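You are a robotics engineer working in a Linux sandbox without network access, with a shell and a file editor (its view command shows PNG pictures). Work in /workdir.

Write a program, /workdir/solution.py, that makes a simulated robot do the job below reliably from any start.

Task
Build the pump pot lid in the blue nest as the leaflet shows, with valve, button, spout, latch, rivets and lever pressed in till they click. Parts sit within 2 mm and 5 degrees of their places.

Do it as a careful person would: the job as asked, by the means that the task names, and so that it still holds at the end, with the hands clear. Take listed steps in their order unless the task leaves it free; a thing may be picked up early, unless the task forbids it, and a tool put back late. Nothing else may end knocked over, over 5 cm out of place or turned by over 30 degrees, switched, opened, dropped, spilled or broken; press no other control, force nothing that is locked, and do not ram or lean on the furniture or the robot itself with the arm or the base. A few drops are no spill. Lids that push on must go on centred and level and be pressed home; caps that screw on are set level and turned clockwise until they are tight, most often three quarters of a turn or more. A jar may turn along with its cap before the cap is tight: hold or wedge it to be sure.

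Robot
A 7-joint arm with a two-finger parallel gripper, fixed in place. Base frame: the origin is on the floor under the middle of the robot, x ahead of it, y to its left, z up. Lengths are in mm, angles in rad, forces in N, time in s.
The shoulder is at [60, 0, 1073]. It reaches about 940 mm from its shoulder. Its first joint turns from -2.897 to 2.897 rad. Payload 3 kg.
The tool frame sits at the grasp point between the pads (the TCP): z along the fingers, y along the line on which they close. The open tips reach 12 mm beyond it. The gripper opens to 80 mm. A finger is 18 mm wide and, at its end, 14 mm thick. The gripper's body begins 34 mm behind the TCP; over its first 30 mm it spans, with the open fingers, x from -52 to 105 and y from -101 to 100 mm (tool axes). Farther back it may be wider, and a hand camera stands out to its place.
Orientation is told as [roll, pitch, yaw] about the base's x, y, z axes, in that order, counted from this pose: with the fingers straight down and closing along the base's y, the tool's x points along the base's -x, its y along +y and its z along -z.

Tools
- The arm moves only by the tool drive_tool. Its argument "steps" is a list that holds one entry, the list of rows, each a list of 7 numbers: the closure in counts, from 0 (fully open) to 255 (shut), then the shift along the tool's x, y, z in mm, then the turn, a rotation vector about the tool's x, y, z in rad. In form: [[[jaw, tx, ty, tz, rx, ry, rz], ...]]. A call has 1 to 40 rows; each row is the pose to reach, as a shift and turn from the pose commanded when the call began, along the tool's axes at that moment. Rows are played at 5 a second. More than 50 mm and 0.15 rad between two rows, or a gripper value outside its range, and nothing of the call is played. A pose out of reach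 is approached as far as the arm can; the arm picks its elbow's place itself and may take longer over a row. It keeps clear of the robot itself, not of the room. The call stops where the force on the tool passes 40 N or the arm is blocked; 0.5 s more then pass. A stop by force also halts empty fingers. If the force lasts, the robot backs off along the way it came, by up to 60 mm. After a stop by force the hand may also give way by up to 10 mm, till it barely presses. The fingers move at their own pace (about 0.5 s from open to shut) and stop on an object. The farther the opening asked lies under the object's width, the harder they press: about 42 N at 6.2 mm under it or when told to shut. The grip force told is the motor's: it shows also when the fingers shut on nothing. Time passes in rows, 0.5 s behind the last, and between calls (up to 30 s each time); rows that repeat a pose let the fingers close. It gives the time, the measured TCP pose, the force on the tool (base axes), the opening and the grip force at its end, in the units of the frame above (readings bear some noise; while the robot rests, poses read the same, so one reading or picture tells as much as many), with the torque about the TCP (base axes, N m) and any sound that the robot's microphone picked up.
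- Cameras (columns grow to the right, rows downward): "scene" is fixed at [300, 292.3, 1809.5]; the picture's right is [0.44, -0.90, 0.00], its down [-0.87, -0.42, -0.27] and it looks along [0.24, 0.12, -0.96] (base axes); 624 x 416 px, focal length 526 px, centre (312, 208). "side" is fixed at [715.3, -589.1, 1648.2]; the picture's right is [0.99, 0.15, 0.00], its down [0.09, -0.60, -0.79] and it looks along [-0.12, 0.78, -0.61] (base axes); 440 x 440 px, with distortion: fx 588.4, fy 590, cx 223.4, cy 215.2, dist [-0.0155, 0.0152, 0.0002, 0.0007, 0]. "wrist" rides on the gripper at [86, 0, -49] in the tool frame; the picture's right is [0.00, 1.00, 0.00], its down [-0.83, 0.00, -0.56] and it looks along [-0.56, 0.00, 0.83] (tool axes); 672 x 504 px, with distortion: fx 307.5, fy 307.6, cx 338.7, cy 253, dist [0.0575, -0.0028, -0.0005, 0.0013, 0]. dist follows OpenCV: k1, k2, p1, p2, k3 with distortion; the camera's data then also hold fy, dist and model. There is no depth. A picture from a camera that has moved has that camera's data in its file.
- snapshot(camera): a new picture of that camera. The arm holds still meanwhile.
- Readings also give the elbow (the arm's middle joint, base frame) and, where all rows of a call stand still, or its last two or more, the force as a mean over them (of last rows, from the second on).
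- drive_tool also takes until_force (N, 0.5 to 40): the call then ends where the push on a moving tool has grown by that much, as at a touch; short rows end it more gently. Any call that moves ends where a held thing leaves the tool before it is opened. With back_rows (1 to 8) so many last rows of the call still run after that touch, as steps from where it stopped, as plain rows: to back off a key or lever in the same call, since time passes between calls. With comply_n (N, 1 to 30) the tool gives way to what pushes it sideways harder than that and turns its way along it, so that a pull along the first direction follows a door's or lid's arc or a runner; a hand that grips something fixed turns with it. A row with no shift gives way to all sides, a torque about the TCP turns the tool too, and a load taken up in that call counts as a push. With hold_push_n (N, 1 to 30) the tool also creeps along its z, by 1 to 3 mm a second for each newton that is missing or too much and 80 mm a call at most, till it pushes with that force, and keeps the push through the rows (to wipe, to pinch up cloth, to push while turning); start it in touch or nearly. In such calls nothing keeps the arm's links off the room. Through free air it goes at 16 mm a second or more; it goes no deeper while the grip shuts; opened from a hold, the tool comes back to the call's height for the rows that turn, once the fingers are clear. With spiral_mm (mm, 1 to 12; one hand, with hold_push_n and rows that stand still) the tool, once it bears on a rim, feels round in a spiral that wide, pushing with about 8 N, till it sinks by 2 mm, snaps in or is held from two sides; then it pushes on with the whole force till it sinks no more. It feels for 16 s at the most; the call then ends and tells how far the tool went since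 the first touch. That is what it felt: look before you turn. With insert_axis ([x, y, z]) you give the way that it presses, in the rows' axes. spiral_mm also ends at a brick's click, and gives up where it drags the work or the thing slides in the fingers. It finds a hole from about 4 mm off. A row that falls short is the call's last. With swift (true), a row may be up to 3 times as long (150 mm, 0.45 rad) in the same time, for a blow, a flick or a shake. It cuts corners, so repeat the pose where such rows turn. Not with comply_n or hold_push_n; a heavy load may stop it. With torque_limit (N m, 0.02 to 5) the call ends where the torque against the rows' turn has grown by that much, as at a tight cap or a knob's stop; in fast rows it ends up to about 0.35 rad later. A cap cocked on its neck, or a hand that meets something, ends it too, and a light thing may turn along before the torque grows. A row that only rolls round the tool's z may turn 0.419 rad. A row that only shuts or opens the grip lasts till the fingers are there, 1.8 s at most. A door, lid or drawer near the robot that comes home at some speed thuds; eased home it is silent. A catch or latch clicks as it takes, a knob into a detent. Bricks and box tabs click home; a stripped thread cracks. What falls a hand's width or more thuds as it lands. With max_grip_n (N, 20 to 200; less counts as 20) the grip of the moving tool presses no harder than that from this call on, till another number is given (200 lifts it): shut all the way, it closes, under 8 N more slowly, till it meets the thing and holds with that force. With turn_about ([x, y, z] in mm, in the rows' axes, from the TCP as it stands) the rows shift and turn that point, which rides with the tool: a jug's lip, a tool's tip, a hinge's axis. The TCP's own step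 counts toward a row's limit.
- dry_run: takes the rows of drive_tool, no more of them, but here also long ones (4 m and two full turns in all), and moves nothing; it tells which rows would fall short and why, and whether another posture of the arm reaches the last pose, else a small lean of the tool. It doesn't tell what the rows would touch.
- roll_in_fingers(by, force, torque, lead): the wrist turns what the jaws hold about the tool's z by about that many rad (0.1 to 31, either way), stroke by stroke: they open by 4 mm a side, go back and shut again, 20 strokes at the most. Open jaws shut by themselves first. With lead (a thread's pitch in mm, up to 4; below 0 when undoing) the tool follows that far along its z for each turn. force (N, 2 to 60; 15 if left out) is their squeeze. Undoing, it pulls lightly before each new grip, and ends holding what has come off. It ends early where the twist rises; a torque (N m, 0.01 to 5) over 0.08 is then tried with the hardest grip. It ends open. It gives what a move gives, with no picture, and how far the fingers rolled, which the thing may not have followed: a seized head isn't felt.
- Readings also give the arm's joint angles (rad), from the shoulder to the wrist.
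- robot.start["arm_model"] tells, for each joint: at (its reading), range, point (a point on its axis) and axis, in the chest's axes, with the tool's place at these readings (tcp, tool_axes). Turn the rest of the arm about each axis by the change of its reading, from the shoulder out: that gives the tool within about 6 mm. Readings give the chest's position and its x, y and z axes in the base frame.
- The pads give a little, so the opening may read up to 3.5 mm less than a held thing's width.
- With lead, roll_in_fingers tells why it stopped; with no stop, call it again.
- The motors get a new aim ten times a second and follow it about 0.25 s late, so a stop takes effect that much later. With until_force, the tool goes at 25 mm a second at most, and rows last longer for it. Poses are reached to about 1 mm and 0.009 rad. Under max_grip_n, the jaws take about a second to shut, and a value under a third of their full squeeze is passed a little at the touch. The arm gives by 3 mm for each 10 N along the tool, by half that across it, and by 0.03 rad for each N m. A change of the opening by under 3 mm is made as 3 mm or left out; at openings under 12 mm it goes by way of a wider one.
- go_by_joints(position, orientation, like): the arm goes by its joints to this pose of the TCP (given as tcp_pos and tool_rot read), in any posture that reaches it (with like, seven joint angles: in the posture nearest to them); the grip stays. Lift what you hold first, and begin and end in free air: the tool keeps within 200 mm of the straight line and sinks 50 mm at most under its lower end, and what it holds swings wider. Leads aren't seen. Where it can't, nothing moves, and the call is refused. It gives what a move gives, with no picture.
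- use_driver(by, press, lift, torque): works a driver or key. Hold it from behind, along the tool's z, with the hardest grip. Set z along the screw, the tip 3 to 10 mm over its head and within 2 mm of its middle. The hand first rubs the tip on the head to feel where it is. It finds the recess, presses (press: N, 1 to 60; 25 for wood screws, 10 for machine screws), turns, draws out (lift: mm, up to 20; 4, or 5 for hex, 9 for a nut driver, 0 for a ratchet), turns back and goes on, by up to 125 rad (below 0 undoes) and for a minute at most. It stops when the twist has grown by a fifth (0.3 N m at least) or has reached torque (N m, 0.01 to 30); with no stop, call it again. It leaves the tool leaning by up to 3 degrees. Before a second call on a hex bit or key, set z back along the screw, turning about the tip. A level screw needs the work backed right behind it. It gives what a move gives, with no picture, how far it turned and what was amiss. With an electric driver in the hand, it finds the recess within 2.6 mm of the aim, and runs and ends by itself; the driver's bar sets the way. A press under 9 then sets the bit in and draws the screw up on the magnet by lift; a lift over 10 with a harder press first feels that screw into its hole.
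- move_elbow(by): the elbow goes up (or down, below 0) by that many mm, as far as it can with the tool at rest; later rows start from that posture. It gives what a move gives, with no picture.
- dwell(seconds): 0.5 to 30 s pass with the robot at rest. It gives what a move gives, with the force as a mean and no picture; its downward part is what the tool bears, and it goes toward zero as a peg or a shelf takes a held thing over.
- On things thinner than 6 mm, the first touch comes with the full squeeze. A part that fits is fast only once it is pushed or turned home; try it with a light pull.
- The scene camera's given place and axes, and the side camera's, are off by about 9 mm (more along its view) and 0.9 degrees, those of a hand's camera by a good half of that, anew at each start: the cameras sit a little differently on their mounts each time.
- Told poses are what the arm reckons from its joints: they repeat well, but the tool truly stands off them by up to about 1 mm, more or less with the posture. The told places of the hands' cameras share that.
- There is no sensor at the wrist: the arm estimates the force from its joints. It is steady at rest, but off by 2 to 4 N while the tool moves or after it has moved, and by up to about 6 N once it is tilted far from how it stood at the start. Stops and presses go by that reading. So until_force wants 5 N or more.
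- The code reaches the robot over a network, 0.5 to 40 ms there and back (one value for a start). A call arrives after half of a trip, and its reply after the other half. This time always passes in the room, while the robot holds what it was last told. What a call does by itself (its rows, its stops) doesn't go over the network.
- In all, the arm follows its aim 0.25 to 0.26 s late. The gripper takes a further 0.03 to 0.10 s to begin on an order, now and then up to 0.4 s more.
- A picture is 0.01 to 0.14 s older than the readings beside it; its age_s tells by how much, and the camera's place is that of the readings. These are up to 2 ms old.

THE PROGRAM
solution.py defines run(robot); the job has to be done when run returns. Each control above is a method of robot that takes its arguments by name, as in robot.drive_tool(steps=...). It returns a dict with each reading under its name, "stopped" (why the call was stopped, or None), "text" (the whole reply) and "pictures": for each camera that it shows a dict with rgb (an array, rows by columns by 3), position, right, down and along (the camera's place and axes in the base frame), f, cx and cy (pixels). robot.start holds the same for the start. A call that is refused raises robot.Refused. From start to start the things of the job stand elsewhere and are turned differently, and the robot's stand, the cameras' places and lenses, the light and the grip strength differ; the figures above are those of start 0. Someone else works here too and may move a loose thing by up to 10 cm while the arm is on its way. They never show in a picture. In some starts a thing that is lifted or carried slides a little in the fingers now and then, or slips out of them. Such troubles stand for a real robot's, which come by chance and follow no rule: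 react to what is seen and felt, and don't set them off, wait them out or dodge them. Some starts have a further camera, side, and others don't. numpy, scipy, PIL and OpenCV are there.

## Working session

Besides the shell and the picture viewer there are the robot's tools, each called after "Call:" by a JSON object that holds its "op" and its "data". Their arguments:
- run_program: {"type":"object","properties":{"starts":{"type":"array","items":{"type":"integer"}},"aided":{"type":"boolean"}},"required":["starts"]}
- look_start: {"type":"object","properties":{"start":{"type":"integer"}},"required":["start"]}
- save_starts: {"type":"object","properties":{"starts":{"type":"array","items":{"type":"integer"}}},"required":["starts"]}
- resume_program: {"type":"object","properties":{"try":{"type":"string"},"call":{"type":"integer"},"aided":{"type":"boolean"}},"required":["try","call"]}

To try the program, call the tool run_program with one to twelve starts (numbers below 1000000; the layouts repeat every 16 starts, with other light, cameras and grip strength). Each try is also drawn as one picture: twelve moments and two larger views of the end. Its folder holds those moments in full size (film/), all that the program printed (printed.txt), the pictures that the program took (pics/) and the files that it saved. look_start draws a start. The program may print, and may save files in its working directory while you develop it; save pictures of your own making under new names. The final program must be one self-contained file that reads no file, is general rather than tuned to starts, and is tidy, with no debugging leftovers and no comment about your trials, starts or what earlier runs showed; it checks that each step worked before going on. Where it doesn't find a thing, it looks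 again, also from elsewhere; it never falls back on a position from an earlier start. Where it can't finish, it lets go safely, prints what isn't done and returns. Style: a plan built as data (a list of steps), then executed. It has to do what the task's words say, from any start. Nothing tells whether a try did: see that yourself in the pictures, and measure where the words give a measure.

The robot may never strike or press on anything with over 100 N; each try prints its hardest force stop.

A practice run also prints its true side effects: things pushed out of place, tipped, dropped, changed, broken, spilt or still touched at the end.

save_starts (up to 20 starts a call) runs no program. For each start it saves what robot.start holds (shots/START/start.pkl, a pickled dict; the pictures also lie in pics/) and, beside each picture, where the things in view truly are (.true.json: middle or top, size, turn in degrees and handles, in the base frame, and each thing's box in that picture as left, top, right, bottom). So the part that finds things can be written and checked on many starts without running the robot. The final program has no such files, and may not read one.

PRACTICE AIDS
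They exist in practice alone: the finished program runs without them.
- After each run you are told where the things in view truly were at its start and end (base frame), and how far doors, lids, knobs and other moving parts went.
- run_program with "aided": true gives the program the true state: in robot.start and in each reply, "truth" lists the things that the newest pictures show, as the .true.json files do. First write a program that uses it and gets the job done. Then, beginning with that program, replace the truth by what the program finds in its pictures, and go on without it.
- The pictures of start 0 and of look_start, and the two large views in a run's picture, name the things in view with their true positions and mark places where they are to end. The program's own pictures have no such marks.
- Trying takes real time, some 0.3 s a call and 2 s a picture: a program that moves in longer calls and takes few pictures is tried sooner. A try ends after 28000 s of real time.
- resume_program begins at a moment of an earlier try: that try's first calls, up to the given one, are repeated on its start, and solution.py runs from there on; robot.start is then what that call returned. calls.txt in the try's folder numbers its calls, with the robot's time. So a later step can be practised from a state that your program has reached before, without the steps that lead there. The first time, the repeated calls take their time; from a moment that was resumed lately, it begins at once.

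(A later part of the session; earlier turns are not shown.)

```bash
cd /workdir/dev; cat p60_bench.py
```

```text
# ---------------------------------------------------------------------------
# What is known of the bench, and finding things on it
# ---------------------------------------------------------------------------

WORK_AREA = ((-620, 620), (-280, 360))
CELL = 2.5
REACH = 900
NEST_ROOM = 160
LEAFLET_FOOT = 180
OUTLYING = 450
TALL = 300
SEARCH_ORDER = (COVER, HOUSING, BELLOWS, BUTTON, LATCH, LEVER, VALVE, SPRING, SPOUT, RIVET)
SURE, CLEAR, PLAIN, LIKELY = 0.68, 0.58, 0.48, 0.4
ASKEW = (3, 3, 3, 0.15, 0.15, 0.15)
BOLD = ("red", "yellow", "green")


class Thing:
    """A part at a place, with the pictures that show it there."""

    def __init__(self, part, where, views=(), score=1.0):
        self.part, self.pose, self.views, self.score = part, where, list(views), score

    @property
    def middle(self):
        return apply(self.pose, self.part.middle)

    @property
    def skin(self):
        return apply(self.pose, self.part.skin)

    def distance(self, points):
        return self.part.shape.distance(apply(inverse(self.pose), points))

    def gap_to(self, other):
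        return float(other.distance(self.skin).min())


def disc(radius):
    return cv2.getStructuringElement(cv2.MORPH_ELLIPSE, (2 * int(radius / CELL) + 1,) * 2)


def depth_in(mask):
    """How far each cell is from the nearest one outside the mask."""
    return cv2.distanceTransform(mask.astype(np.uint8), cv2.DIST_L2, 5) * CELL


def peaks(image, apart, least, count):
    image, found = image.copy(), []
    while len(found) < count and image.max() > least:
        row, column = np.unravel_index(image.argmax(), image.shape)
        found.append((row, column))
        cv2.circle(image, (int(column), int(row)), int(apart), 0.0, -1)
    return found


@functools.cache
def ways_in_nest(part):
    """Poses in the jig's frame, but for a turn about the bore, in which the part could stay wedged in the nest."""
    heights = np.linspace(-1, 1, 40 if part.round else 600)
    ups = np.array([polar(math.sqrt(1 - z * z), 0 if part.round else 2.4 * k) + Z * z for k, z in enumerate(heights)])
    offsets = np.array(list(itertools.product(np.arange(-12, 12.1, 1.5), repeat=2)))
    centre, poses, lifts = part.crust.mean(0), [], []
    for up in ups:
        turned = align(up, Z) @ shift(-centre)
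        x, y, z = apply(turned, part.skin[::5]).T
        lift = (np.where(np.hypot(x + offsets[:, :1], y + offsets[:, 1:]) > BORE + 0.6, NEST_TOP, PLATE_TOP) - z).max(1)
        poses.append(shift(*offsets[lift < lift.min() + 0.1].mean(0), lift.min()) @ turned)
        lifts.append(lift.min())
    lowest_near = np.where(ups @ ups.T > 0.976, lifts, np.inf).min(1)
    return list(itertools.compress(poses, lifts < lowest_near + 0.5))


class Bench:
    """The fixtures (jig and rack) and the parts, in the base frame.

    The maps tell for each cell: area, whether parts are sought there; room, how far the bare bench goes on round it;
    inland, how far off the bench's edge is; foreign, how high a thing that is no part of the job may be.
    mirages are sights that a closer look didn't bear out; mishaps are poses of the tool at which something failed.
    """

    def __init__(self, jig, shoulder):
        self.jig, self.rack = Thing(JIG, jig), None
        self.fixtures, self.parts = [self.jig], []
        self.mirages, self.mishaps = [], []
        self.shoulder = shoulder
        xs, ys = np.meshgrid(*(np.arange(low, high, CELL) for low, high in WORK_AREA))
        self.flat = np.stack([xs, ys, 0 * xs], -1)
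        self.lay_grid()
        self.area = self.distance < REACH
        self.room, self.inland = np.zeros((2, *xs.shape), np.float32)
        self.foreign = np.clip(1.5 * (ys - LEAFLET_FOOT), 55, TALL).astype(np.float32)

    def lay_grid(self):
        self.top = self.jig.pose[2, 3]
        self.grid = apply(self.jig.pose, self.flat)
        self.distance = np.linalg.norm((self.grid - self.shoulder)[..., :2], axis=-1)

    @property
    def things(self):
        return self.fixtures + self.parts

    def solids(self, *but):
        return [(thing.part.shape, thing.pose) for thing in self.things if thing not in but]

    def height(self, points):
        """The height of the bench, the jig or the rack under each point."""
        tops = [(thing.part.shape.height(apply(inverse(thing.pose), points)), thing) for thing in self.fixtures]
        return np.max([np.where(top > 0, top + thing.pose[2, 3], self.top) for top, thing in tops], 0)

    def cells(self, points):
        local = apply(inverse(self.jig.pose), points)
        return tuple(np.clip((local[..., axis] - WORK_AREA[axis][0]) / CELL, 0, size - 1).astype(int)
                     for axis, size in zip((1, 0), self.area.shape))

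    def footprint(self, thing, margin):
        hull = cv2.convexHull(np.array(self.cells(thing.skin)[::-1], np.int32).T)
        return cv2.dilate(cv2.fillConvexPoly(np.zeros(self.area.shape, np.uint8), hull, 1), disc(margin))

    def plan_of(self, views, colour, lift, others):
        """For each view, how much of this colour it shows over each cell, and how well it sees the cell."""
        surface = self.grid + Z * np.asarray(lift)[..., None]
        shares, weights = [], []
        for view in views:
            pixels = view.project(surface)
            steepness = (unit(view.eye - surface)[..., 2]).astype(np.float32)
            shares.append(view.sample(pixels, colour_share(view.rgb, colour)))
            weights.append(view.sample(pixels, view.uncovered(others)) * view.within(pixels, 2) * steepness ** 3)
        return np.array(shares), np.array(weights)

    def bare_cells(self, views):
        """The cells of the jig's own bench that hold nothing but things of the job."""
        shares, weights = self.plan_of(views, "bench", 0.0, self.solids())
        bare = cv2.medianBlur(((shares > 0.5) & (weights > 0.05)).any(0).astype(np.uint8), 5)
        unseen = (weights < 0.05).all(0)
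        for thing in self.things:
            bare |= self.footprint(thing, 8) | self.footprint(thing, 90) & unseen
        _, labels = cv2.connectedComponents(cv2.morphologyEx(bare, cv2.MORPH_OPEN, disc(5)))
        joined = labels == labels[self.cells(self.jig.middle)]
        return cv2.morphologyEx(joined.astype(np.uint8), cv2.MORPH_CLOSE, disc(5))

    def chart(self, views):
        """Draws the maps of the bench from these views."""
        bare = self.bare_cells(views)
        depth = depth_in(np.pad(bare, 40) == 0)[40:-40, 40:-40]
        wide = cv2.dilate(cv2.erode(bare, disc(25), borderValue=0), disc(25))
        beyond = depth_in(depth < 70) < 80
        whole = cv2.fillConvexPoly(0 * bare, cv2.convexHull(cv2.findNonZero(wide)), 1)
        self.area = ~beyond & (whole > 0) & (self.distance < REACH)
        self.room, self.inland = (depth_in(np.pad(mask, 1))[1:-1, 1:-1] for mask in (bare, whole))
        behind_open_bench = np.maximum.accumulate(cv2.dilate((self.room > 75).astype(np.uint8), disc(60)))
        in_a_bay = np.maximum.accumulate(wide) & np.maximum.accumulate(wide[::-1])[::-1]
        at_the_ends = (self.flat[..., 1] < LEAFLET_FOOT) & (np.abs(self.flat[..., 0]) > OUTLYING)
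        upright = np.maximum(depth - 15, 0) * at_the_ends
        taken = behind_open_bench | in_a_bay
        taken = (taken | cv2.dilate(taken & (upright > 3), disc(100))) & (bare == 0)
        self.foreign = np.minimum(15 + 1.6 * depth + 10 * upright, TALL) * taken
        self.foreign[:, [0, -1]] = TALL

    def beware(self, place):
        """Takes all that isn't bare bench round this place to be tall."""
        self.foreign[(self.room == 0) & (np.linalg.norm((self.grid - place)[..., :2], axis=-1) < 200)] = TALL

    def good_views(self, views, part, place, others, count):
        """The views that show this place best."""
        ring = place + np.vstack([circle_points(0.5 * part.radius, 0, 6), np.zeros(3)])
        merits = [view.open_to(ring, view.in_the_way(others, place, part.radius)).mean() ** 3
                  * unit(view.eye - place)[2] / norm(view.eye - place) for view in views]
        return [views[k] for k in np.argsort(merits)[::-1][:count] if merits[k] > 1e-4]

    def gap(self, part, where):
        """How far the part is off the nearest top; below 0 if it is sunk into one, an upright peg aside."""
        skin = apply(where, part.skin)
        gaps = np.min([skin[:, 2] - self.top, *(thing.distance(skin) for thing in self.fixtures)], 0)
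        if part.peg and where[2, 2] > 0.75 and apply(where, -Z * part.peg)[2] > self.top + 3:
            gaps = np.where(part.skin[:, 2] < -part.proud, np.maximum(gaps, 0.0), gaps)
        return float(gaps.min())

    def support(self, part, where):
        """1 if the part touches a top, down to a half if it floats or is sunk in."""
        return 1 - 0.5 * ramp(abs(self.gap(part, where)), 2.0, 5.0)

    def credit(self, part, place):
        """1, or less where a sight of the part has proved false before or the letters on the jig could feign one."""
        doubts = sum(other.part is part and norm(other.middle - place) < 15 for other in self.mirages)
        on_label = np.abs(apply(inverse(self.jig.pose), place) - LABEL_MIDDLE)[:2] < LABEL_REACH
        return 0.85 ** min(doubts + 1.5 * on_label.all(), 2)

    def settle(self, views, part, guess, others):
        """The guess fitted to the views: resting flat if that suits them, else leaning."""
        def judged(where, factor):
            score = factor * agreement(views, part, where, others) * self.support(part, where)
            score *= ramp(in_sight(views, part, where, others), 0.2, 0.45)
            if score > 0.3 and apply(where, part.skin)[:, 2].min() < self.top + 3 and self.gap(part, where) > -2:
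                score *= ramp(bench_around(views, part, where, others), 0.0, 0.45)
            return Thing(part, where, views, score * self.credit(part, apply(where, part.middle)))

        flat = judged(fit(views, part, guess, (5, 5, 0.4, 0.01, 0.01, 0.2), others, (4, 3, 2)), 1.0)
        on_fixture = (self.height(apply(guess, part.skin)) > self.top + 5).any()
        doubtful = part.peg and flat.score < 0.78 and all(norm(view.eye - flat.middle) < 230 for view in views)
        if len(views) < 2 or not (on_fixture or doubtful) or flat.score < 0.25:
            return flat
        leaning = judged(fit(views, part, guess, (5, 5, 5, 0.3, 0.3, 0.3), others, (6, 4, 3, 2, 2)), 0.94)
        return max(flat, leaning, key=lambda thing: thing.score)

    def polish(self, thing):
        """Fits the thing anew from all round its pose, as edges side by side can be mistaken for each other."""
        part, views, others = thing.part, thing.views, self.solids(thing)

        def merit(where):
            outline = outline_match(views, part, where, others) if part.paint[0][0] in BOLD else 1.0
            return edge_match(views, part, where, others) * outline ** 2 * self.support(part, where)

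        if self.in_rack(thing) or part.lies_flat(thing.pose):
            guesses = [shift(offset) @ thing.pose for offset in (0 * Z, *circle_points(1.6, 0, 4))]
            thing.pose, _ = best_fit(views, part, guesses, (2, 2, 0.15, 0.003, 0.003, 0.1), others)
        else:
            guesses = [nudge(thing.pose, np.r_[Z * lift, polar(lean, yaw)])
                       for lift in (-3, 0, 3, 5) for lean in (0.12, 0.25) for yaw in angles(8)]
            fits = [fit(views, part, guess, ASKEW, others, (4, 3, 2, 2)) for guess in guesses]
            thing.pose = max(thing.pose, *fits, key=merit)

    def examine_wedged(self, views, part, guesses, others):
        """The best of these many ways in which the part could be stuck, fitted freely."""
        def best(poses, count):
            return sorted(poses, key=lambda where: -edge_match(views, part, where, others))[:count]

        fits = [fit(views, part, guess, ASKEW, others, (5,)) for guess in best(guesses, min(80, len(guesses) // 4))]
        return max((self.settle(views, part, where, others) for where in best(fits, 2 + len(fits) // 12)),
                   key=lambda thing: thing.score)

    def examine_nest(self, views, part, others):
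        """The best way in which the part could be wedged in the nest's bore."""
        views = self.good_views(views, part, apply(self.jig.pose, Z * NEST_TOP), others, 3)
        guesses = [self.jig.pose @ turn(Z * yaw) @ way for way in ways_in_nest(part) for yaw in angles(30)]
        return self.examine_wedged(views, part, guesses, others)

    def examine(self, views, part, place, radius, others):
        """The best way in which the part could lie, stand, lean or stick in a hole of the rack near this place."""
        floor = np.r_[place[:2], self.height(place)]
        views = self.good_views(views, part, floor + Z * apply(part.rests[0], part.middle)[2], others, 3)
        sockets = [self.rack.pose @ socket for socket in part.sockets if self.rack]
        sockets = [socket for socket in sockets if norm((socket[:3, 3] - place)[:2]) < 25]
        heights = np.arange(0, part.peg - part.proud - 2, 4.5)
        guesses = [raised(socket, height) for socket in sockets for height in heights]
        matches = match(views[0], part, part.resting_poses(floor), radius, others, 4) if views else []
        guesses += [guess for merit, guess in matches if merit > max(0.1, 0.7 * matches[0][0])]
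        found = [self.settle(views, part, guess, others) for guess in guesses]
        if sockets and len(views) > 1 and 0.15 < max(thing.score for thing in found) < SURE:
            jammed = [raised(socket, -part.proud) @ turn(polar(lean, yaw)) @ shift(0, 0, part.peg - 1.2 / lean)
                      for socket in sockets for lean in (0.2, 0.35, 0.5, 0.65) for yaw in angles(12)]
            found.append(self.examine_wedged(views, part, jammed, others))
        return max(found, key=lambda thing: thing.score, default=None)

    def likely_places(self, views, part):
        """Places over the bare bench that show the part's colour; a bold colour counts on the fixtures too."""
        colour = part.paint[0][0]
        bold = colour in BOLD
        others = self.solids(*self.fixtures) if bold else self.solids()
        lift = apply(part.rests[0], part.middle)[2] + (self.height(self.grid) - self.top if bold else 0.0)
        shares, weights = self.plan_of(views, colour, lift, others)
        amount = ((shares * weights).sum(0) / (weights.sum(0) + 0.05) * self.area).astype(np.float32)
        size = part.radius / CELL
        blobs = cv2.GaussianBlur(amount, (0, 0), 0.5 * size) - 0.8 * cv2.GaussianBlur(amount, (0, 0), 1.2 * size)
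        return [self.grid[cell] for cell in peaks(blobs * self.area, 1.2 * size, 0.012, 12)]

    def fixture_places(self, views, part):
        """Places on the jig and the rack with edges that they don't have of their own."""
        relief = self.height(self.grid) - self.top
        surface = self.grid + Z * (relief + 4)[..., None]
        busy, seen = np.zeros((2, *self.area.shape), np.float32)
        for view in views:
            mask = view.uncovered(self.solids(*self.fixtures))
            for thing in self.fixtures:
                for pixel in view.project(apply(thing.pose, thing.part.shape.contour(
                        apply(inverse(thing.pose), view.eye))[:, :3])):
                    cv2.circle(mask, (int(pixel[0]), int(pixel[1])), 4, 0.0, -1)
            pixels = view.project(surface)
            weight = view.sample(pixels, mask) * view.within(pixels) * unit(view.eye - surface)[..., 2] ** 4
            busy += weight * view.sample(pixels, edge_maps(view.tone).max(0))
            seen += weight
        near = cv2.dilate((relief > 5).astype(np.uint8), disc(4))
        busy = cv2.GaussianBlur(busy / (seen + 0.3) * near, (0, 0), 0.35 * part.radius / CELL)
        return [self.grid[cell] for cell in peaks(busy * near, part.radius / CELL, 0.02, 24)]

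    def socket_places(self, _, part):
        return [apply(self.rack.pose, socket[:3, 3]) for socket in part.sockets if self.rack]

    def in_rack(self, thing):
        places = self.socket_places(None, thing.part)
        return tilt(thing.pose) < 0.3 and any(norm(place - thing.pose[:3, 3]) < 4.5 for place in places)

    def from_nest(self, thing):
        return norm((thing.middle - self.jig.pose[:3, 3])[:2])

    def overlaps(self, thing):
        """Whether a known part takes up some of this thing's room, or is the very thing."""
        gaps = [other.distance(thing.skin) for other in self.things if other in self.parts or other.part is thing.part]
        return any((gap < -1.5).mean() > 0.05 or (gap < 1.2).mean() > 0.3 for gap in gaps)

    def is_gone(self, views, thing):
        """Whether the views have a good sight of the thing's place and don't show it there."""
        part, others = thing.part, self.solids(thing)
        views = [view for view in views if norm(view.eye - thing.middle) < 320
                 and len(view.visible(part.shape, thing.pose, view.in_the_way(others, thing.middle, part.radius))) > 30]
        if not views:
            return False
        seen = fit(views, part, thing.pose, (1, 1, 0.4, 0.01, 0.01, 0.03), others)
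        return agreement(views, part, seen, others) < 0.25

    def sightings(self, views, part):
        """What the views may show of this part, in the likeliest places first."""
        others, in_nest = self.solids(), False
        pale = part.paint[0][0] not in BOLD and part.radius < 40
        for places_of in (self.likely_places, self.socket_places, self.fixture_places)[:3 if pale else 1]:
            for place in places_of(views, part):
                in_nest |= norm((place - self.jig.pose[:3, 3])[:2]) < BORE and self.height(place) < self.top + NEST_TOP
                yield self.examine(views, part, place, 0.5 * part.radius + 5, others)
        if in_nest and part.radius < 30:
            yield self.examine_nest(views, part, others)

    def find(self, views, part):
        """The sights of this part that no known thing accounts for, the likeliest first; outlying ones count less."""
        found = []
        for thing in filter(None, self.sightings(views, part)):
            thing.score *= 1 - 0.3 * ramp(self.from_nest(thing), OUTLYING - 20, OUTLYING + 50)
            if thing.score > LIKELY and not self.overlaps(thing):
                found.append(thing)
                if thing.score >= SURE:
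                    break
        found.sort(key=lambda thing: -thing.score)
        return [thing for k, thing in enumerate(found)
                if all(norm(thing.middle - other.middle) > 20 for other in found[:k])]
```

```bash
cd /workdir/dev; cat p80_scout.py
```

```text
# ---------------------------------------------------------------------------
# Going about over the bench and looking at it
# ---------------------------------------------------------------------------

CAMERA = shift(86, 0, -49) @ turn(Y * -math.radians(34)) @ turn(Z * math.pi / 2)
BENCH_HEIGHT = 750.0
HEADROOM = 20.0
LEG = 50.0
HOLLOWS = {JIG: 80, HOUSING: 65, COVER: 40, BELLOWS: 30}

# Place in the jig's frame, distance, the tool's yaw from the arm's heading, and its lean.
NEST_VIEWS = [((0, -20, 15), 230, yaw, lean) for yaw, lean in ((-1.5, 0.55), (0.0, 0.0), (1.5, 0.0), (3.0, 0.6))]
BENCH_VIEWS = [((-200, -10, 0), 340, 3.0, 0.6), ((220, -10, 0), 340, 3.0, 0.6),
               ((250, -40, 0), 340, 0.0, 0.5), ((-280, -20, 0), 340, 0.0, 0.5)]


def find_jig(view):
    """The jig's pose from a fixed camera's picture, or None."""
    blue = cv2.GaussianBlur(colour_share(view.rgb, "blue"), (0, 0), 1) > 0.5
    _, _, sizes, centres = cv2.connectedComponentsWithStats(blue.astype(np.uint8))
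    best, most = None, 0.6
    for size, place in zip(sizes[1:, 4], view.on_level(centres, BENCH_HEIGHT + NEST_TOP)[1:]):
        if 1500 < size * (norm(place - view.eye) / view.focal[0]) ** 2 < 9000:
            guesses = [level(*place[:2], BENCH_HEIGHT, yaw) for yaw in angles(72)]
            for _, guess in match(view, JIG, guesses, 20, keep=2):
                where = fit([view], JIG, guess, (20, 20, 1, 0.002, 0.002, 0.2), reaches=(3, 2, 2))
                score = agreement([view], JIG, where)
                if score > most:
                    best, most = level(*where[:3, 3], bearing(where[:3, 0])), score
    return best


SHOTS, INJECT, DROPPED, RNG = [0], 0.5, set(), np.random.default_rng()  #dbg
def say(*a):  #dbg
    print(*[(("[" + " ".join(f"{k:.1f}" if abs(k) > .15 else f"{k:.2f}".replace("0.", ".") for k in x) + "]") if isinstance(x, np.ndarray) else f"{x:.2f}" if isinstance(x, float) else x) for x in a], file=open("say.txt", "a"))  #dbg
def keep(view, tag, items):  #dbg
    pickle.dump(dict(picture=view.picture, pose=view.pose, tool=view.tool, opening=view.opening, items=[(p.name, w) for p, w in items]), open(f"v{view.number:03d}{tag}.pkl", "wb"))  #dbg
import pickle  #dbg
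np.set_printoptions(suppress=True, linewidth=200)  #dbg
class Scout:
    """Moves the hand through free air and keeps the knowledge of the bench up to date."""

    def __init__(self, robot):
        self.robot, self.arm = robot, Arm(robot)
        self.mount, self.bench, self.views = np.eye(4), None, []
        self.load, self.held, self.width = None, None, 0.0

    def holding(self):
        return not self.arm.emptied and self.arm.opening > max(0.5 * self.width, self.width - 6)

    def snap(self):
        self.arm.rest()
        reply = self.robot.snapshot(camera="wrist")
        picture = reply["pictures"]["wrist"]
        self.truth = reply.get("truth", [])  #dbg
        view = View(picture, self.mount)
        view.tool = view.told @ inverse(CAMERA)
        view.fingers = [(finger_shape(round(self.arm.opening)), view.tool)]
        self.arm.learn(view.tool)
        view.picture, view.opening, view.number = picture, self.arm.opening, SHOTS[0]; SHOTS[0] += 1  #dbg
        return view

    def safe_route(self, goal, like, lack):
        """Stops for a load on a bow to the goal, chosen so that it would do least harm if it slipped out anywhere."""
        arm, bench = self.arm, self.bench
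        a, b, turning = arm.at[:3, 3], goal[:3, 3], np.abs(like - arm.joints).max()
        low, load = min(a[2], b[2]), apply(self.held, self.load.part.skin)
        reaches = [norm((end - bench.shoulder)[:2]) for end in (a, b)]

        def bow(aside):
            bend = (a + b) / 2 + aside
            count = math.ceil(max((norm(bend - a) + norm(b - bend)) / LEG, turning / 0.33, 1))
            places = {s: (1 - s) ** 2 * a + 2 * s * (1 - s) * bend + s * s * b for s in np.arange(1, count) / count}
            return [pose((arm.at if s < 0.5 else goal)[:3, :3], (x, y, low)) for s, (x, y, _) in places.items()]

        def risk(stop):
            place, fall = stop[:3, 3], apply(stop, load)[:, 2].min() + max(0.0, lack(stop)) - bench.top
            over_edge = math.exp(-(bench.inland[bench.cells(place)] / (30 + 0.8 * fall)) ** 2)
            into_hollow = sum(0.2 * math.exp(-(norm((place - thing.middle)[:2]) / HOLLOWS[thing.part]) ** 2)
                              for thing in bench.things if thing.part in HOLLOWS)
            awkward = not min(*reaches, 420) - 15 < norm((place - bench.shoulder)[:2]) < max(*reaches, 740) + 15
            return over_edge + into_hollow + awkward + 0.004 + 0.0004 * fall

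        bows = [bow(aside) for size in (0, 60, 130, 220, 320) for aside in circle_points(size, 0, 12 if size else 1)]
        return min(bows, key=lambda stops: sum(map(risk, stops))) if norm((b - a)[:2]) > LEG or turning > 0.3 else []

    def lay_way(self, goal, opening, headroom, like):
        """Stops up to over the goal, as low as the things on the way allow, and the legs between them by the joints."""
        arm, terrain = self.arm, Terrain(self.bench, self.bench.things)
        outline = np.vstack([HAND_BODY, finger_points(round(arm.opening)), finger_points(round(opening or arm.opening)),
                             *([apply(self.held, self.load.part.skin)] if self.load else [])])

        def lack(where):
            return headroom - terrain.clearance(terrain.wide, where, outline)[0]

        def height_for(way):
            low = min(way[0][2, 3], way[-1][2, 3])
            needs = [max(low, where[2, 3]) + short for where, short in zip(way, map(lack, way)) if short > 2]
            return max(needs, default=0)

        stops = [arm.at, *(self.safe_route(goal, like, lack) if self.load and like is not None else []), goal]
        for _ in range(12):
            legs = [] if like is None else arm.legs_through(stops, like)
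            ways = [[arm.model.forward(joints)[0] for joints in leg] for leg in legs]
            stops = [stops[0], *(way[0] for way in ways[1:]), stops[-1]]
            heights = [height_for(way) for way in ways or [[stops[0], *arm.between(*stops, 12.0, 0.08)]]]
            if not any(heights):
                break
            stops = [raised(stop, max(0.0, height - stop[2, 3]))
                     for stop, height in zip(stops, np.maximum([0, *heights], [*heights, 0]))]
        return stops, legs

    def cross(self, goal, opening, headroom, like):
        """Goes across to over the goal, by the joints if given a posture; it backs away from anything that it meets."""
        arm, step = self.arm, 15.0 if self.load else 45.0
        stops, legs = self.lay_way(goal, opening, headroom, like)
        self.load and len(stops) > 2 and say(" route", [(int(self.bench.inland[self.bench.cells(s[:3, 3])]), round(apply(s @ self.held, self.load.part.skin)[:, 2].min() - self.bench.top)) for s in stops])  #dbg
        if stops[0][2, 3] > arm.at[2, 3] + 3 and not arm.rise(stops[0][2, 3] - arm.at[2, 3], step=step) and self.load:
            return False
        if opening is not None and arm.counts(opening) != arm.jaw:
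            arm.set_jaws(opening)
        for last, stop, leg in zip(stops, stops[1:], legs or [None]):
            if self.load and self.drop_at is not None:  #dbg
                self.drop_at -= 1 / (len(stops) - 1)  #dbg
                if self.drop_at < 0: self.inject(shift(30 * unit((stop - last)[:3, 3])) @ arm.aim); return False  #dbg
            arrived = arm.sweep(leg, stop) if legs else arm.move(stop, step)
            if arm.knocked:
                self.bench.beware(arm.at[:3, 3])
                if legs:
                    arm.sweep([arm.joints, leg[0]], last)
                else:
                    arm.move(last, step)
            if not arrived or self.load and not self.holding():
                return False
        return True

    def travel(self, tool, above=0.0, opening=None):
        """Goes to a height above the pose, in a posture from which the tool can come straight down to it."""
        arm, goal = self.arm, raised(tool, above)
        like, arrived = arm.model.posture(tool).joints, False
        for way in ((HEADROOM, like), (HEADROOM + 60, like), (HEADROOM, None)):
            with contextlib.suppress(self.robot.Refused):
                arrived = self.cross(goal, opening, *way)
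                break
            say("REFUSED", way[0], arm.at[:3, 3], goal[:3, 3], like)  #dbg
        if not arrived or arm.aim[2, 3] > goal[2, 3] + 2 and not arm.move(goal, until_force=12):
            slipped = self.load and not self.holding()
            raise Trouble(f"the {self.load.part.name} slipped out" if slipped else "the hand was held up on its way")

    def viewpoint(self, place, distance, yaw, lean):
        """A tool pose near this yaw and lean from which the camera has the place in its middle."""
        terrain = Terrain(self.bench, self.bench.things)
        heading = bearing(place - self.arm.model.shoulder)
        yaws, leans = heading + np.arange(-1.8, 3.4, 0.3), (0.6, 0.45, 0.3, 0.15, 0.0, -0.15)
        choices = itertools.product(yaws, leans, (0, 25, 50, 90))
        for *turns, farther in sorted(choices, key=lambda c: abs(c[0] - yaw) + 3 * abs(c[1] - lean) + c[2] / 40):
            tool = tool_pose((0, 0, 0), *turns)
            tool = shift(place - apply(tool @ CAMERA, Z * (distance + farther))) @ tool
            is_clear = terrain.hand_clearance(tool, round(self.arm.opening)) > HEADROOM
            if is_clear and self.arm.model.posture(tool).margin > 0.25:
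                return tool
        raise Trouble("there is no place to look from")

    def look(self, place, distance, lean, yaw=None, opening=None):
        self.travel(self.viewpoint(place, distance, self.arm.yaw if yaw is None else yaw, lean), opening=opening)
        return self.snap()

    def tour(self, stations):
        views = []
        for spot, distance, yaw, lean in stations:
            place = apply(self.bench.jig.pose, spot)
            heading = bearing(place - self.arm.model.shoulder)
            with contextlib.suppress(Trouble):
                views.append(self.look(place, distance, lean, heading + yaw, FULL_OPENING))
        return views

    def locate_jig(self):
        """Finds the jig with the fixed camera, swinging the arm aside if it is in the way."""
        picture, home = self.robot.start["pictures"]["scene"], self.arm.at
        for swing in (-0.7, 0.7, None):
            jig = find_jig(View(picture))
            if jig is not None:
                self.bench = Bench(jig, self.arm.model.shoulder)
                return
            if swing is not None:
                self.arm.move(shift(self.arm.model.shoulder) @ turn(Z * swing) @ shift(-self.arm.model.shoulder) @ home)
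                picture = self.robot.snapshot(camera="scene")["pictures"]["scene"]
        raise Trouble("the jig isn't to be seen")

    def refine_mount(self, views, reaches):
        """Fits the camera's mount and the fixtures' places together."""
        fixtures = self.bench.fixtures

        def unpack(state):
            poses = [nudge(thing.pose, np.r_[x, y, state[6], 0, 0, yaw])
                     for thing, (x, y, yaw) in zip(fixtures, state[7:].reshape(-1, 3))]
            return self.mount @ nudge(np.eye(4), state[:6]), poses

        def sights(state):
            mount, poses = unpack(state)
            return [(view, view.told @ mount, thing.part.shape, where, view.fingers)
                    for view in views for thing, where in zip(fixtures, poses)]

        spread = [6, 6, 6, 0.01, 0.01, 0.01, 10] + [10, 10, 0.05] * len(fixtures)
        self.mount, poses = unpack(adjust(sights, spread, reaches))
        for thing, where in zip(fixtures, poses):
            thing.pose = where
        for view in views:
            view.pose = view.told @ self.mount
        self.bench.lay_grid()

    def calibrate(self):
        """Learns how the camera truly sits on the hand, from pictures of the jig taken all round it."""
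        views, jig = self.tour(NEST_VIEWS), self.bench.jig
        slopes, places = [np.c_[np.zeros((3, 3)), 0.1 * np.eye(3)]], [np.zeros(3)]
        for view in views:
            for _, guess in match(view, JIG, [jig.pose], 35, keep=1):
                seen = fit([view], JIG, guess, (10, 10, 10, 0.01, 0.01, 0.05), reaches=(6, 4, 2, 2))
                slopes.append(np.c_[np.eye(3), -view.told[:3, :3]])
                places.append(seen[:3, 3])
        if len(places) < 4:
            raise Trouble("the jig isn't where the fixed camera showed it")
        solution = np.linalg.lstsq(np.vstack(slopes), np.concatenate(places), rcond=None)[0]
        self.mount, jig.pose = shift(solution[3:]), level(*solution[:3], bearing(seen[:3, 0]))
        self.refine_mount(views, (5, 3, 2))
        if agreement(views, JIG, jig.pose) < LIKELY:
            raise Trouble("the pictures of the jig don't agree")
        self.views = views

    def survey(self, parts):
        """Finds the rack and these parts."""
        bench = self.bench
        self.views += self.tour(BENCH_VIEWS)
        bench.chart(self.views)
        for rack in bench.find(self.views, RACK)[:1]:
            bench.rack, rack.pose = rack, level(*rack.pose[:2, 3], bench.top, bearing(rack.pose[:3, 0]))
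            bench.fixtures.append(rack)
            with contextlib.suppress(Trouble):
                self.views.append(self.look(rack.middle, 200, 0.3))
        self.refine_mount(self.views, (4, 3, 2, 2))
        for part in sorted(parts, key=SEARCH_ORDER.index):
            sights = bench.find(self.views, part)
            bench.parts += (self.confirm(sights) if sights and sights[0].score < CLEAR else sights)[:1]
        bench.chart(self.views)
        for view in self.views: keep(view, "survey", [])  #dbg
        self.dump("survey")  #dbg
        say("mount", self.mount[:3, 3], "top", bench.top, " ".join(f"{t.part.name[:3]}{t.score:.2f}" for t in bench.things))  #dbg

    def inject(self, toward):  #dbg
        arm, self.drop_at = self.arm, None  #dbg
        arm.play([(arm.aim + toward) / 2]); arm.jaw = arm.counts(arm.opening + 7); arm.play([toward]); arm.emptied = True  #dbg
        say("INJECT", self.load.part.name, apply(inverse(self.bench.jig.pose) @ arm.at @ self.held, self.load.part.middle))  #dbg
    def dump(self, tag):  #dbg
        b = self.bench  #dbg
        pickle.dump(dict(jig=b.jig.pose, room=b.room, inland=b.inland, foreign=b.foreign, area=b.area, mount=self.mount, at=self.arm.at, start={k: v for k, v in self.robot.start.items() if k != "pictures"}, fixtures=[(t.part.name, t.pose) for t in b.fixtures], parts=[(t.part.name, t.pose) for t in b.parts]), open(f"state_{tag}.pkl", "wb"))  #dbg
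    def err(self, part, where):  #dbg
        m = apply(where, part.middle)  #dbg
        return min((m - t["centre"] for t in self.truth if t["name"].endswith(part.name)), key=norm, default=np.zeros(0)).round(1)  #dbg
    def inspect(self, thing, roam=True):
        """The thing as two close pictures show it there, or, with roam, elsewhere in them; None if they don't."""
        bench, part, others = self.bench, thing.part, self.bench.solids()
        try:
            views = [self.look(thing.middle, 150 + part.radius, lean) for lean in (0.6, 0.0)]
        except Trouble:
            bench.mirages.append(thing)
            return None
        seen = [bench.settle(views, part, thing.pose, others)]
        if seen[0].score < SURE:
            seen += filter(None, [bench.examine(views, part, thing.middle, 0.5 * part.radius + 5, others)])
        if seen[-1].score < SURE:
            seen += bench.find(views, part)[:2]
        say("inspect", part.name, views[0].number, [(round(float(t.score), 2), round(norm(t.middle - thing.middle))) for t in seen], "err", self.err(part, max(seen, key=lambda t: t.score).pose))  #dbg
        for view in views: keep(view, "inspect", [(part, max(seen, key=lambda t: t.score).pose)])  #dbg
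        seen = [sight for sight in seen if sight.score > PLAIN and not bench.overlaps(sight)]
        for sight in sorted(seen, key=lambda sight: -sight.score):
            if norm(sight.middle - thing.middle) < 40:
                bench.polish(sight)
                bench.foreign[bench.footprint(sight, 12) > 0] = 0
                return sight
            confirmed = roam and self.inspect(sight, roam=False)
            if confirmed:
                return confirmed
        if not roam:
            bench.mirages.append(thing)
        return None

    def confirm(self, sights):
        """What close looks make of the first few sights, the best first."""
        found = []
        for sight in sights[:3]:
            say("confirm", sight.part.name, sight.score)  #dbg
            if all(thing.score < CLEAR for thing in found):
                found += filter(None, [self.inspect(sight, roam=False)])
        return sorted(found, key=lambda thing: -thing.score)

    def search(self, part, near):
        """Looks for the part round a place, and then all over the bench; a faint sight counts if there is no better."""
        bench, found = self.bench, []
        around = [(apply(inverse(bench.jig.pose), near), 280, yaw, 0.45) for yaw in (0.0, 1.5)]
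        for stations in (around, BENCH_VIEWS, NEST_VIEWS):
            if all(thing.score < CLEAR for thing in found):
                views = self.tour(stations)
                for view in views: keep(view, "search", [])  #dbg
                found += self.confirm(bench.find(views, part)) if views else []
        if not found:
            raise Trouble(f"the {part.name} isn't to be found")
        return max(found, key=lambda thing: thing.score)

    def measure(self, thing):
        """Finds the thing afresh, wherever it has got to."""
        self.bench.parts.remove(thing)
        try:
            seen = self.inspect(thing) or self.search(thing.part, thing.middle)
            thing.pose, thing.views = seen.pose, seen.views
        finally:
            self.bench.parts.append(thing)

    def check(self, things):
        for thing in list(things):
            say("CHECK", thing.part.name)  #dbg
            with contextlib.suppress(Trouble):
                self.measure(thing)

    def locate(self, thing):
        """Measures the thing, and then those near it that its pictures don't show where they were."""
        self.measure(thing)
        self.check(other for other in self.bench.parts if other is not thing and self.bench.is_gone(thing.views, other))
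```

```bash
cd /workdir/dev; cat p40_parts.py p20_shape.py
```

```text
# ---------------------------------------------------------------------------
# The jig, the rack and the parts. Each part's z points up once it is built in,
# and its -y toward the spout.
# ---------------------------------------------------------------------------

PLATE_TOP, NEST_TOP, RACK_TOP, BORE = 8.0, 26.0, 30.2, 22.6
LABEL_MIDDLE, LABEL_REACH = (0, -91, PLATE_TOP), (28, 8)
RIVET_PLACES = [polar(42, math.radians(degrees))[:2] for degrees in (60, 180, 300)]
RACK_HOLES = [(-77, -22), (-37, -22), (3, -22)]


class Part:
    """A shape with its colours and the ways in which it rests on a flat top.

    rests are turns of the part; the first is the way in which it usually lies. slumps are ways in which it
    may also end after a fall, propped on its peg.
    peg is its length below its origin, of which proud stays out of the rack; holes are x, y and yaw there.
    """

    def __init__(self, name, shape, paint, rests=(np.eye(4),), slumps=(), round_=False, peg=0.0, proud=0.0, holes=()):
        self.name, self.shape, self.paint, self.round, self.peg, self.proud = name, shape, paint, round_, peg, proud
        self.sockets = [level(x, y, RACK_TOP + proud, yaw) for x, y, yaw in holes]
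        self.skin = shape.skin(3.0)
        self.middle = (self.skin.min(0) + self.skin.max(0)) / 2
        self.radius = float(np.linalg.norm(self.skin - self.middle, axis=1).max())
        top = self.skin[self.skin[:, 2] > self.skin[:, 2].max() - 0.3]
        self.crown = (top.min(0) + top.max(0)) / 2
        self.rests = [self.laid(rest) for rest in rests]
        self.slumps = [self.laid(slump) for slump in slumps]

    def laid(self, turned):
        """The part turned so, with its middle over the origin and its lowest point on the level of the origin."""
        middle = apply(turned, self.middle)
        return shift(-middle[0], -middle[1], -apply(turned, self.skin)[:, 2].min()) @ turned

    def crust(self):
        return self.shape.crust()

    def angle_between(self, a, b):
        if self.round:
            return math.acos(np.clip(a[:3, 2] @ b[:3, 2], -1, 1))
        return norm(rotvec(a @ inverse(b)))

    def lies_flat(self, where):
        ups = np.array([rest[2, :3] for rest in self.rests + self.slumps]) - where[2, :3]
        return np.linalg.norm(ups[:, 2 * self.round:], axis=1).min() < 0.08

    def resting_poses(self, place):
        """All the ways to rest with its middle over this place of a top."""
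        count = 36 if self.radius < 40 else 60
        return [level(*place, yaw) @ rest for rest in self.rests + self.slumps
                for yaw in ([0.0] if self.round and abs(rest[2, 2]) > 0.9 else angles(count))]


UPRIGHT, UPSIDE_DOWN = np.eye(4), turn(X * math.pi)
ON_FRONT, ON_BACK = turn(X * math.pi / 2), turn(X * -math.pi / 2)
ON_RIGHT, ON_LEFT = turn(Y * math.pi / 2), turn(Y * -math.pi / 2)


def make_jig():
    shape = Shape().box(-62, 62, -98, 58, 0, PLATE_TOP).frame(-61.7, 61.7, -97.8, 57.6, PLATE_TOP)
    shape.tube(46, PLATE_TOP, NEST_TOP - 0.7, bore=BORE).ring(46, NEST_TOP - 0.7).ring(46, PLATE_TOP + 0.05)
    shape.flank(46, 9, 25).ring(BORE, PLATE_TOP + 0.05)
    for x in (-17, 17):
        shape.tube(4.5, PLATE_TOP, 47, (x, -68)).flank(4.45, 12, 42, (x, -68), 10)
    plate = np.array([(x, y, PLATE_TOP) for x in (-54, -40, 40, 54) for y in (-80, -60, 44)])
    return Part("jig", shape, [("blue", circle_points(34, NEST_TOP)), ("pale", plate)])


def make_rack():
    shape = Shape().box(-99, 99, -42, 42, 0, RACK_TOP).box(-102, 102, -45, 45, 0, 4)
    shape.frame(-98.9, 98.9, -41.9, 41.9, RACK_TOP).frame(6.35, 27.65, 17, 23, RACK_TOP, 1)
    for at, radius in [(hole, 3.45) for hole in RACK_HOLES] + [((71, -12), 4.95), ((71, 4), 3.45)]:
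        shape.ring(radius, RACK_TOP, at, 1, 20)
    top = np.array([(x, y, RACK_TOP) for x in (-57, -15, 45, 88) for y in (-33, -5, 33)])
    return Part("rack", shape, [("grey", top)])


def make_housing():
    shape = Shape().tube(51.7, 14, 58, bore=49.3).tube(51.7, 14, 18).tube(22, 0, 14).tube(11.7, 18, 28, bore=4.5)
    shape.ring(51.4, 58).ring(49.3, 58, sign=1).flank(51.8, 22, 55)
    shape.ring(11.6, 28.05, sign=-1).ring(30.1, 23.7, count=40)
    for at in RIVET_PLACES:
        shape.tube(7, 18, 58, at, bore=4.2).ring(7, 58.05, at, -1, 24).ring(3.35, 57, at, 1, 14)
    shape.box(-12, 12, -91, -51, 22, 38).outline([(-12, -55), (-12, -90.9), (12, -90.9), (12, -55)], 38.05, count=16)
    shape.ring(4.8, 38.05, (0, -81), 1, 20).ring(3.35, 38.05, (0, -65), 1, 16)
    shape.line((-12, -91, 22), (-12, -55, 22), count=8).line((12, -91, 22), (12, -55, 22), count=8)
    shape.outline([(12.8, 53), (12.8, 63.5), (-12.8, 63.5), (-12.8, 53)], 48.05, count=10)
    shape.box(-12.8, 12.8, 51, 63.5, 22, 48).frame(-10.5, 10.5, 55.3, 61.6, 48.05, 1, 7)
    body = np.vstack([circle_points(46, 45), circle_points(25, 25, 8), line_points((0, -58, 30), (0, -86, 30), 8)])
    return Part("housing", shape, [("dark", body)])


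def make_cover():
    shape = Shape().tube(55, 0, 7.5, bore=52.3).tube(55, 7.5, 9.6, bore=26.2).tube(29.4, 9.6, 28.4, bore=26.2)
    shape.ring(55, 9.5).ring(55, 0.7).ring(29.4, 28.3).ring(26.2, 28.3)
    shape.flank(29.4, 12, 27, count=8).ring(26.2, 8.7, sign=1)
    for at in RIVET_PLACES:
        shape.ring(3.3, 10.1, at, 1, 20)
    shape.frame(38.85, 45.15, -3.15, 3.15, 10.1, 1, 6)
    shape.outline([(0, -50.2), (5.6, -37), (-5.6, -37), (0, -50.2)], 10.1, -1, 12)
    arrow = np.array([(x, y, 10.1) for x, y in ((0, -39), (0, -41), (0, -43), (-1.5, -39.5), (1.5, -39.5))])
    return Part("cover", shape, [("blue", circle_points(49, 10, 14)), ("pale", arrow)])


def make_valve():
    shape = Shape().tube(9, 0, 11.2).tube(7.5, 11.2, 12.7).tube(4.5, -10, 0)
    shape.ring(9, 0.05).ring(9, 11.2).ring(7.5, 12.7).ring(2.1, 12.7, sign=1, count=10)
    shape.flank(9, 0, 11).flank(4.5, -9, 0).ring(3.7, -10)
    return Part("valve", shape, [("green", circle_points(5, 6, 8))], [ON_RIGHT, UPSIDE_DOWN],
                [turn(Y * 1.15), UPRIGHT], round_=True, peg=10, holes=[(-77.2, 18.2, 0)])


def make_spring():
    shape = Shape(see_through=True).tube(16.4, 1.4, 30.6, bore=14.2).tube(15.5, 0, 32, bore=15.1)
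    shape.ring(16.5, 31, sign=-1).ring(14.1, 31, sign=1).ring(16.5, 1, sign=-1).ring(14.1, 1, sign=1)
    return Part("spring", shape, [("wire", np.vstack([circle_points(15.3, 30.8, 24), circle_points(15.3, 1.2, 8)]))],
                [UPRIGHT, ON_RIGHT], round_=True)


def make_bellows():
    shape = Shape().tube(28, 0, 39.2).ring(28, 39).ring(28, 1.2).flank(28, 3, 37).ring(12.3, 39.6, sign=1)
    return Part("bellows", shape, [("pale", np.vstack([circle_points(21, 38), circle_points(24, 10, 8)]))],
                [UPRIGHT, ON_RIGHT], round_=True)


def make_button():
    shape = Shape().tube(25, 0, 18.6).tube(18, 18.6, 21.7).tube(11.5, -7, 0)
    shape.ring(25.1, 18.6).ring(25.1, 0.3).flank(25.1, 1, 18, count=8).ring(17.8, 21.8)
    shape.ring(11.5, -7).flank(11.5, -7, 0)
    return Part("button", shape, [("grey", circle_points(21.5, 19))], [UPRIGHT, ON_RIGHT, UPSIDE_DOWN], round_=True)


def make_spout():
    shape = Shape().box(-10.6, 10.6, 0, 23, 1, 11).box(-10, 10, 0, 23.6, 1, 11).box(-10, 10, 0, 23, 0.4, 11.6)
    shape.box(-2, 2, -8.6, 0, 1, 11).box(-2, 2, -8, 0, 0.4, 11.6)
    half = [(10, 23)] + [(2 + 8 * math.cos(angle), -8 * math.sin(angle)) for angle in np.linspace(0, math.pi / 2, 5)]
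    rim = half + [(-x, y) for x, y in half[::-1]] + half[:1]
    for (a, b), z in itertools.product(zip(rim, rim[1:]), (1, 11)):
        shape.rod(0.6, (*a, z), (*b, z), int(math.dist(a, b) / 2.5))
    for side in (-1, 1):
        shape.tube(8.6, 1, 11, (2 * side, 0)).tube(8, 0.4, 11.6, (2 * side, 0))
        shape.flank(8.6, 1, 11, (2 * side, 0), 4).flank(0.6, 1, 11, (10 * side, 23), 4)
    for radius, length, at in ((4.55, 24.8, (0, 0)), (3.05, 10.8, (0, 16))):
        shape.tube(radius, 1.5 - length, 0, at).tube(radius - 1.3, -length, 1.5 - length, at)
        shape.flank(radius, 1.5 - length, -1, at)
        shape.ring(radius - 1.3, -length, at).ring(radius, 1.5 - length, at, count=12)
    pins = np.vstack([line_points((0, 0, -8), (0, 0, -22)), line_points((0, 16, -5), (0, 16, -9), 3)])
    return Part("spout", shape, [("pale", pins)], [ON_LEFT, ON_RIGHT, UPSIDE_DOWN, ON_BACK],
                [turn(Y * 1.33), turn(Y * -1.33), turn(X * -1.23)], peg=24.8, holes=[(71, -12, 0)])


def make_latch():
    shape = Shape().block(-9.8, 9.8, -2.5, 2.5, -26.8, 1.2).pillow(2.6, -12, 12, -2.5, 11.4, 0, 13.2)
    blade = [line_points((x, 0, -24), (x, 0, -3), 4) for x in (-6, 6)]
    body = np.vstack([*blade, line_points((-8, 4, 6), (8, 4, 6), 4)])
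    return Part("latch", shape, [("red", body)], [ON_FRONT, turn(X * -1.27), ON_RIGHT, ON_LEFT, UPSIDE_DOWN],
                [UPRIGHT], peg=26.8, proud=10.3, holes=[(17, 20, 0), (17, 20, math.pi)])


def make_rivet():
    shape = Shape().tube(6.5, 0, 8.4).tube(5.15, 8.4, 10.1).tube(3, -12.5, 0).tube(1.6, -14.1, -12.5)
    shape.flank(6.5, 0, 8.4, count=8).ring(6.5, 0, count=24).ring(5.15, 10.1, count=24).ring(6.5, 8.4, count=12)
    shape.flank(3, -12.5, 0, count=10).ring(1.6, -14.1, count=10)
    body = np.vstack([line_points((0, 0, -11), (0, 0, -3), 4), circle_points(3, 5, 5)])
    return Part("rivet", shape, [("pale", body)], [ON_RIGHT, UPSIDE_DOWN], [UPRIGHT], round_=True,
                peg=14.1, holes=[(*hole, 0) for hole in RACK_HOLES])


def make_lever():
    shape = Shape().tube(7.5, 0, 12.4).tube(6.1, 12.4, 13.9).ring(7.5, 0.05).ring(7.5, 12.4).ring(6.1, 13.9)
    shape.flank(7.5, 0, 12.4).block(-4, 4, -22.2, -6.5, 0.8, 10.2).block(-2.9, 2.9, -2.9, 2.9, -9, 0, 3)
    body = np.vstack([circle_points(4, 7, 6), line_points((0, -9, 6), (0, -19, 6), 4)])
    return Part("lever", shape, [("yellow", body)], [ON_RIGHT @ turn(Z * 0.16), ON_LEFT @ turn(Z * -0.16), UPSIDE_DOWN],
                [turn(X * 0.47), UPRIGHT], peg=9, holes=[(-33.1, 24.2, k * math.pi / 2) for k in range(4)])


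JIG, RACK = make_jig(), make_rack()
HOUSING, VALVE, SPRING, BELLOWS, BUTTON = make_housing(), make_valve(), make_spring(), make_bellows(), make_button()
SPOUT, LATCH, COVER, RIVET, LEVER = make_spout(), make_latch(), make_cover(), make_rivet(), make_lever()


# ---------------------------------------------------------------------------
# Shapes: solids, and the edges that a camera sees of them
# ---------------------------------------------------------------------------

def slab_span(start, way, low, high):
    a, b = (low - start) / way, (high - start) / way
    return np.minimum(a, b), np.maximum(a, b)


def disc_span(x, y, way_x, way_y, radius):
    a = way_x * way_x + way_y * way_y
    b = x * way_x + y * way_y
    root = np.sqrt(np.maximum(b * b - a * (x * x + y * y - radius * radius), 0.0))
    return (-b - root) / a, (-b + root) / a


class Shape:
    """Upright tubes and boxes. Edges carry a sign: +1 where their inner side is the darker one.

    blur is the margin by which the solids are grown where they hide another thing.
    """

    def __init__(self, blur=-0.4, see_through=False):
        self.blur, self.see_through = blur, see_through
        self.tubes, self.boxes = np.zeros((0, 6)), np.zeros((0, 6))
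        self.rods, self.edges = np.zeros((0, 8)), np.zeros((0, 7))

    def _add(self, points, tangents, sign):
        self.edges = np.vstack([self.edges, np.c_[points, tangents, np.full(len(points), sign)]])
        return self

    def ring(self, radius, z, at=(0, 0), sign=0, count=None):
        around = angles(count or int(np.clip(radius * 3, 16, 96)))
        c, s = np.cos(around), np.sin(around)
        return self._add(np.c_[at[0] + radius * c, at[1] + radius * s, z + 0 * c], np.c_[-s, c, 0 * c], sign)

    def line(self, a, b, sign=0, count=None):
        a, b = np.array(a, float), np.array(b, float)
        count = count or int(np.clip(norm(b - a) / 1.5, 4, 30))
        share = (np.arange(count) + 1.0)[:, None] / (count + 1)
        return self._add(a + share * (b - a), np.tile(unit(b - a), (count, 1)), sign)

    def outline(self, corners, z, sign=0, count=None):
        for a, b in zip(corners, corners[1:]):
            self.line((*a, z), (*b, z), sign, count)
        return self

    def frame(self, x0, x1, y0, y1, z, sign=0, count=None):
        return self.outline([(x0, y0), (x1, y0), (x1, y1), (x0, y1), (x0, y0)], z, sign, count)

    def rod(self, radius, a, b, count=None, sign=0):
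        """A rounded surface about the line from a to b, whose outline depends on where it is seen from."""
        a, b = np.array(a, float), np.array(b, float)
        points = np.linspace(a, b, (count or int(np.clip(norm(b - a) / 1.2, 3, 16))) + 2)[1:-1]
        self.rods = np.vstack([self.rods, [(*point, *unit(b - a), radius, sign) for point in points]])
        return self

    def flank(self, radius, z0, z1, at=(0, 0), count=None):
        return self.rod(radius, (*at, z0), (*at, z1), count)

    def tube(self, radius, z0, z1, at=(0, 0), bore=0.0):
        self.tubes = np.vstack([self.tubes, (at[0], at[1], radius, bore, z0, z1)])
        return self

    def box(self, x0, x1, y0, y1, z0, z1):
        self.boxes = np.vstack([self.boxes, (x0, x1, y0, y1, z0, z1)])
        return self

    def block(self, x0, x1, y0, y1, z0, z1, count=None):
        """A box with all of its edges."""
        self.frame(x0, x1, y0, y1, z0, count=count).frame(x0, x1, y0, y1, z1, count=count)
        for x, y in ((x0, y0), (x1, y0), (x1, y1), (x0, y1)):
            self.line((x, y, z0), (x, y, z1), count=count)
        return self.box(x0, x1, y0, y1, z0, z1)

    def pillow(self, radius, x0, x1, y0, y1, z0, z1, count=None):
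        """A box with rounded edges."""
        outer = np.array([(x0, x1), (y0, y1), (z0, z1)], float)
        inner = outer + (radius, -radius)
        for a, b in itertools.combinations(itertools.product(*inner), 2):
            if np.count_nonzero(np.subtract(a, b)) == 1:
                self.rod(radius, a, b, count)
        for axis in range(3):
            self.box(*np.where(np.arange(3)[:, None] == axis, outer, inner).ravel())
        return self

    def hulls(self):
        return list(self.skins(25.0))

    def bounds(self):
        points = np.vstack(self.hulls)
        return points.min(0), points.max(0)

    def contour(self, eye):
        """Rows of point, tangent and sign for all edges and for the rods' outlines as seen from the eye."""
        points, axes, radius, sign = np.split(self.rods, [3, 6, 7], 1)
        toward = eye - points - axes * ((eye - points) * axes).sum(1)[:, None]
        cosine = np.minimum(radius / (np.linalg.norm(toward, axis=1)[:, None] + 1e-9), 1)
        forward, aside = unit(toward) * cosine, np.cross(axes, unit(toward)) * np.sqrt(1 - cosine ** 2)
        return np.concatenate([self.edges, *(np.c_[points + radius * (forward + side * aside), axes, side * sign]
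                                             for side in (-1, 1))])

    def may_hide(self, centre, eye, radius):
        """Whether the solids come near the way from the eye to a ball."""
        low, high = self.bounds
        near, far = slab_span(centre, eye - centre + 1e-9, low - radius - 1, high + radius + 1)
        return not self.see_through and max(near.max(), 0) < min(far.min(), 1)

    def hides(self, points, eye, grow=-0.15):
        """Which points have some of the solids, grown by a margin, between them and the eye."""
        hidden = np.zeros(len(points), bool)
        starts, ways = points.T, unit(eye - points).T + 1e-9
        if len(self.boxes):
            near, far = 0.0, np.inf
            for start, way, (low, high) in zip(starts, ways, self.boxes.T.reshape(3, 2, -1, 1)):
                enter, leave = slab_span(start, way, low - grow, high + grow)
                near, far = np.maximum(near, enter), np.minimum(far, leave)
            hidden |= (far - near > 0.05).any(0)
        if len(self.tubes):
            x, y, radius, bore, z0, z1 = self.tubes.T[..., None]
            near, far = slab_span(starts[2], ways[2], z0 - grow, z1 + grow)
            enter, leave = disc_span(starts[0] - x, starts[1] - y, ways[0], ways[1], radius + grow)
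            near, far = np.maximum(np.maximum(near, enter), 0), np.minimum(far, leave)
            enter, leave = disc_span(starts[0] - x, starts[1] - y, ways[0], ways[1], (bore - grow) * (bore > 0))
            hollow = np.maximum(np.minimum(far, leave) - np.maximum(near, enter), 0)
            hidden |= (far - near - hollow > 0.05).any(0)
        return hidden

    def distance(self, points):
        """How far each point is from the solids; below 0 inside."""
        x0, x1, y0, y1, z0, z1 = self.boxes.T[..., None]
        x, y, radius, bore, bottom, top = self.tubes.T[..., None]
        px, py, pz = points.T
        r = np.hypot(px - x, py - y)
        off_boxes = [np.maximum(x0 - px, px - x1), np.maximum(y0 - py, py - y1), np.maximum(z0 - pz, pz - z1)]
        off_tubes = [r - radius, np.where(bore > 0, bore - r, -np.inf), np.maximum(bottom - pz, pz - top)]
        gaps = np.concatenate([off_boxes, off_tubes], 1)
        return (np.sqrt((np.maximum(gaps, 0) ** 2).sum(0)) + np.minimum(gaps.max(0), 0)).min(0)

    def height(self, points):
        """The top of the solids over each point; 0 beside them."""
        px, py, top = points[..., 0], points[..., 1], np.zeros(points.shape[:-1])
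        for x0, x1, y0, y1, _, z1 in self.boxes:
            top = np.maximum(top, z1 * ((px > x0) & (px < x1) & (py > y0) & (py < y1)))
        for x, y, radius, bore, _, z1 in self.tubes:
            r = np.hypot(px - x, py - y)
            top = np.maximum(top, z1 * ((r >= bore) & (r < radius)))
        return top

    def skins(self, pitch):
        """For each solid, points on its surface about pitch apart."""
        def spaced(low, high):
            return np.linspace(low, high, int(math.ceil((high - low) / pitch)) + 1)

        for low, high in zip(self.boxes[:, ::2], self.boxes[:, 1::2]):
            grid = np.stack(np.meshgrid(*map(spaced, low, high)), -1).reshape(-1, 3)
            yield grid[(np.isclose(grid, low) | np.isclose(grid, high)).any(1)]
        for x, y, radius, _, z0, z1 in self.tubes:
            count = 4 * max(4, int(math.ceil(radius * 1.6 / pitch)))
            yield np.vstack([circle_points(radius, z, count) + (x, y, 0) for z in spaced(z0, z1)])

    def skin(self, pitch):
        return np.vstack(list(self.skins(pitch)))

    def crust(self):
        """Points on all faces of the solids, under a millimetre apart."""
        faces = [Shape().tube(ring, z, z, (x, y)).skin(0.8) for x, y, radius, bore, *ends in self.tubes
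                 for ring in np.arange(bore, radius, 0.8) for z in ends]
        return np.vstack([self.skin(0.8), *faces])
```

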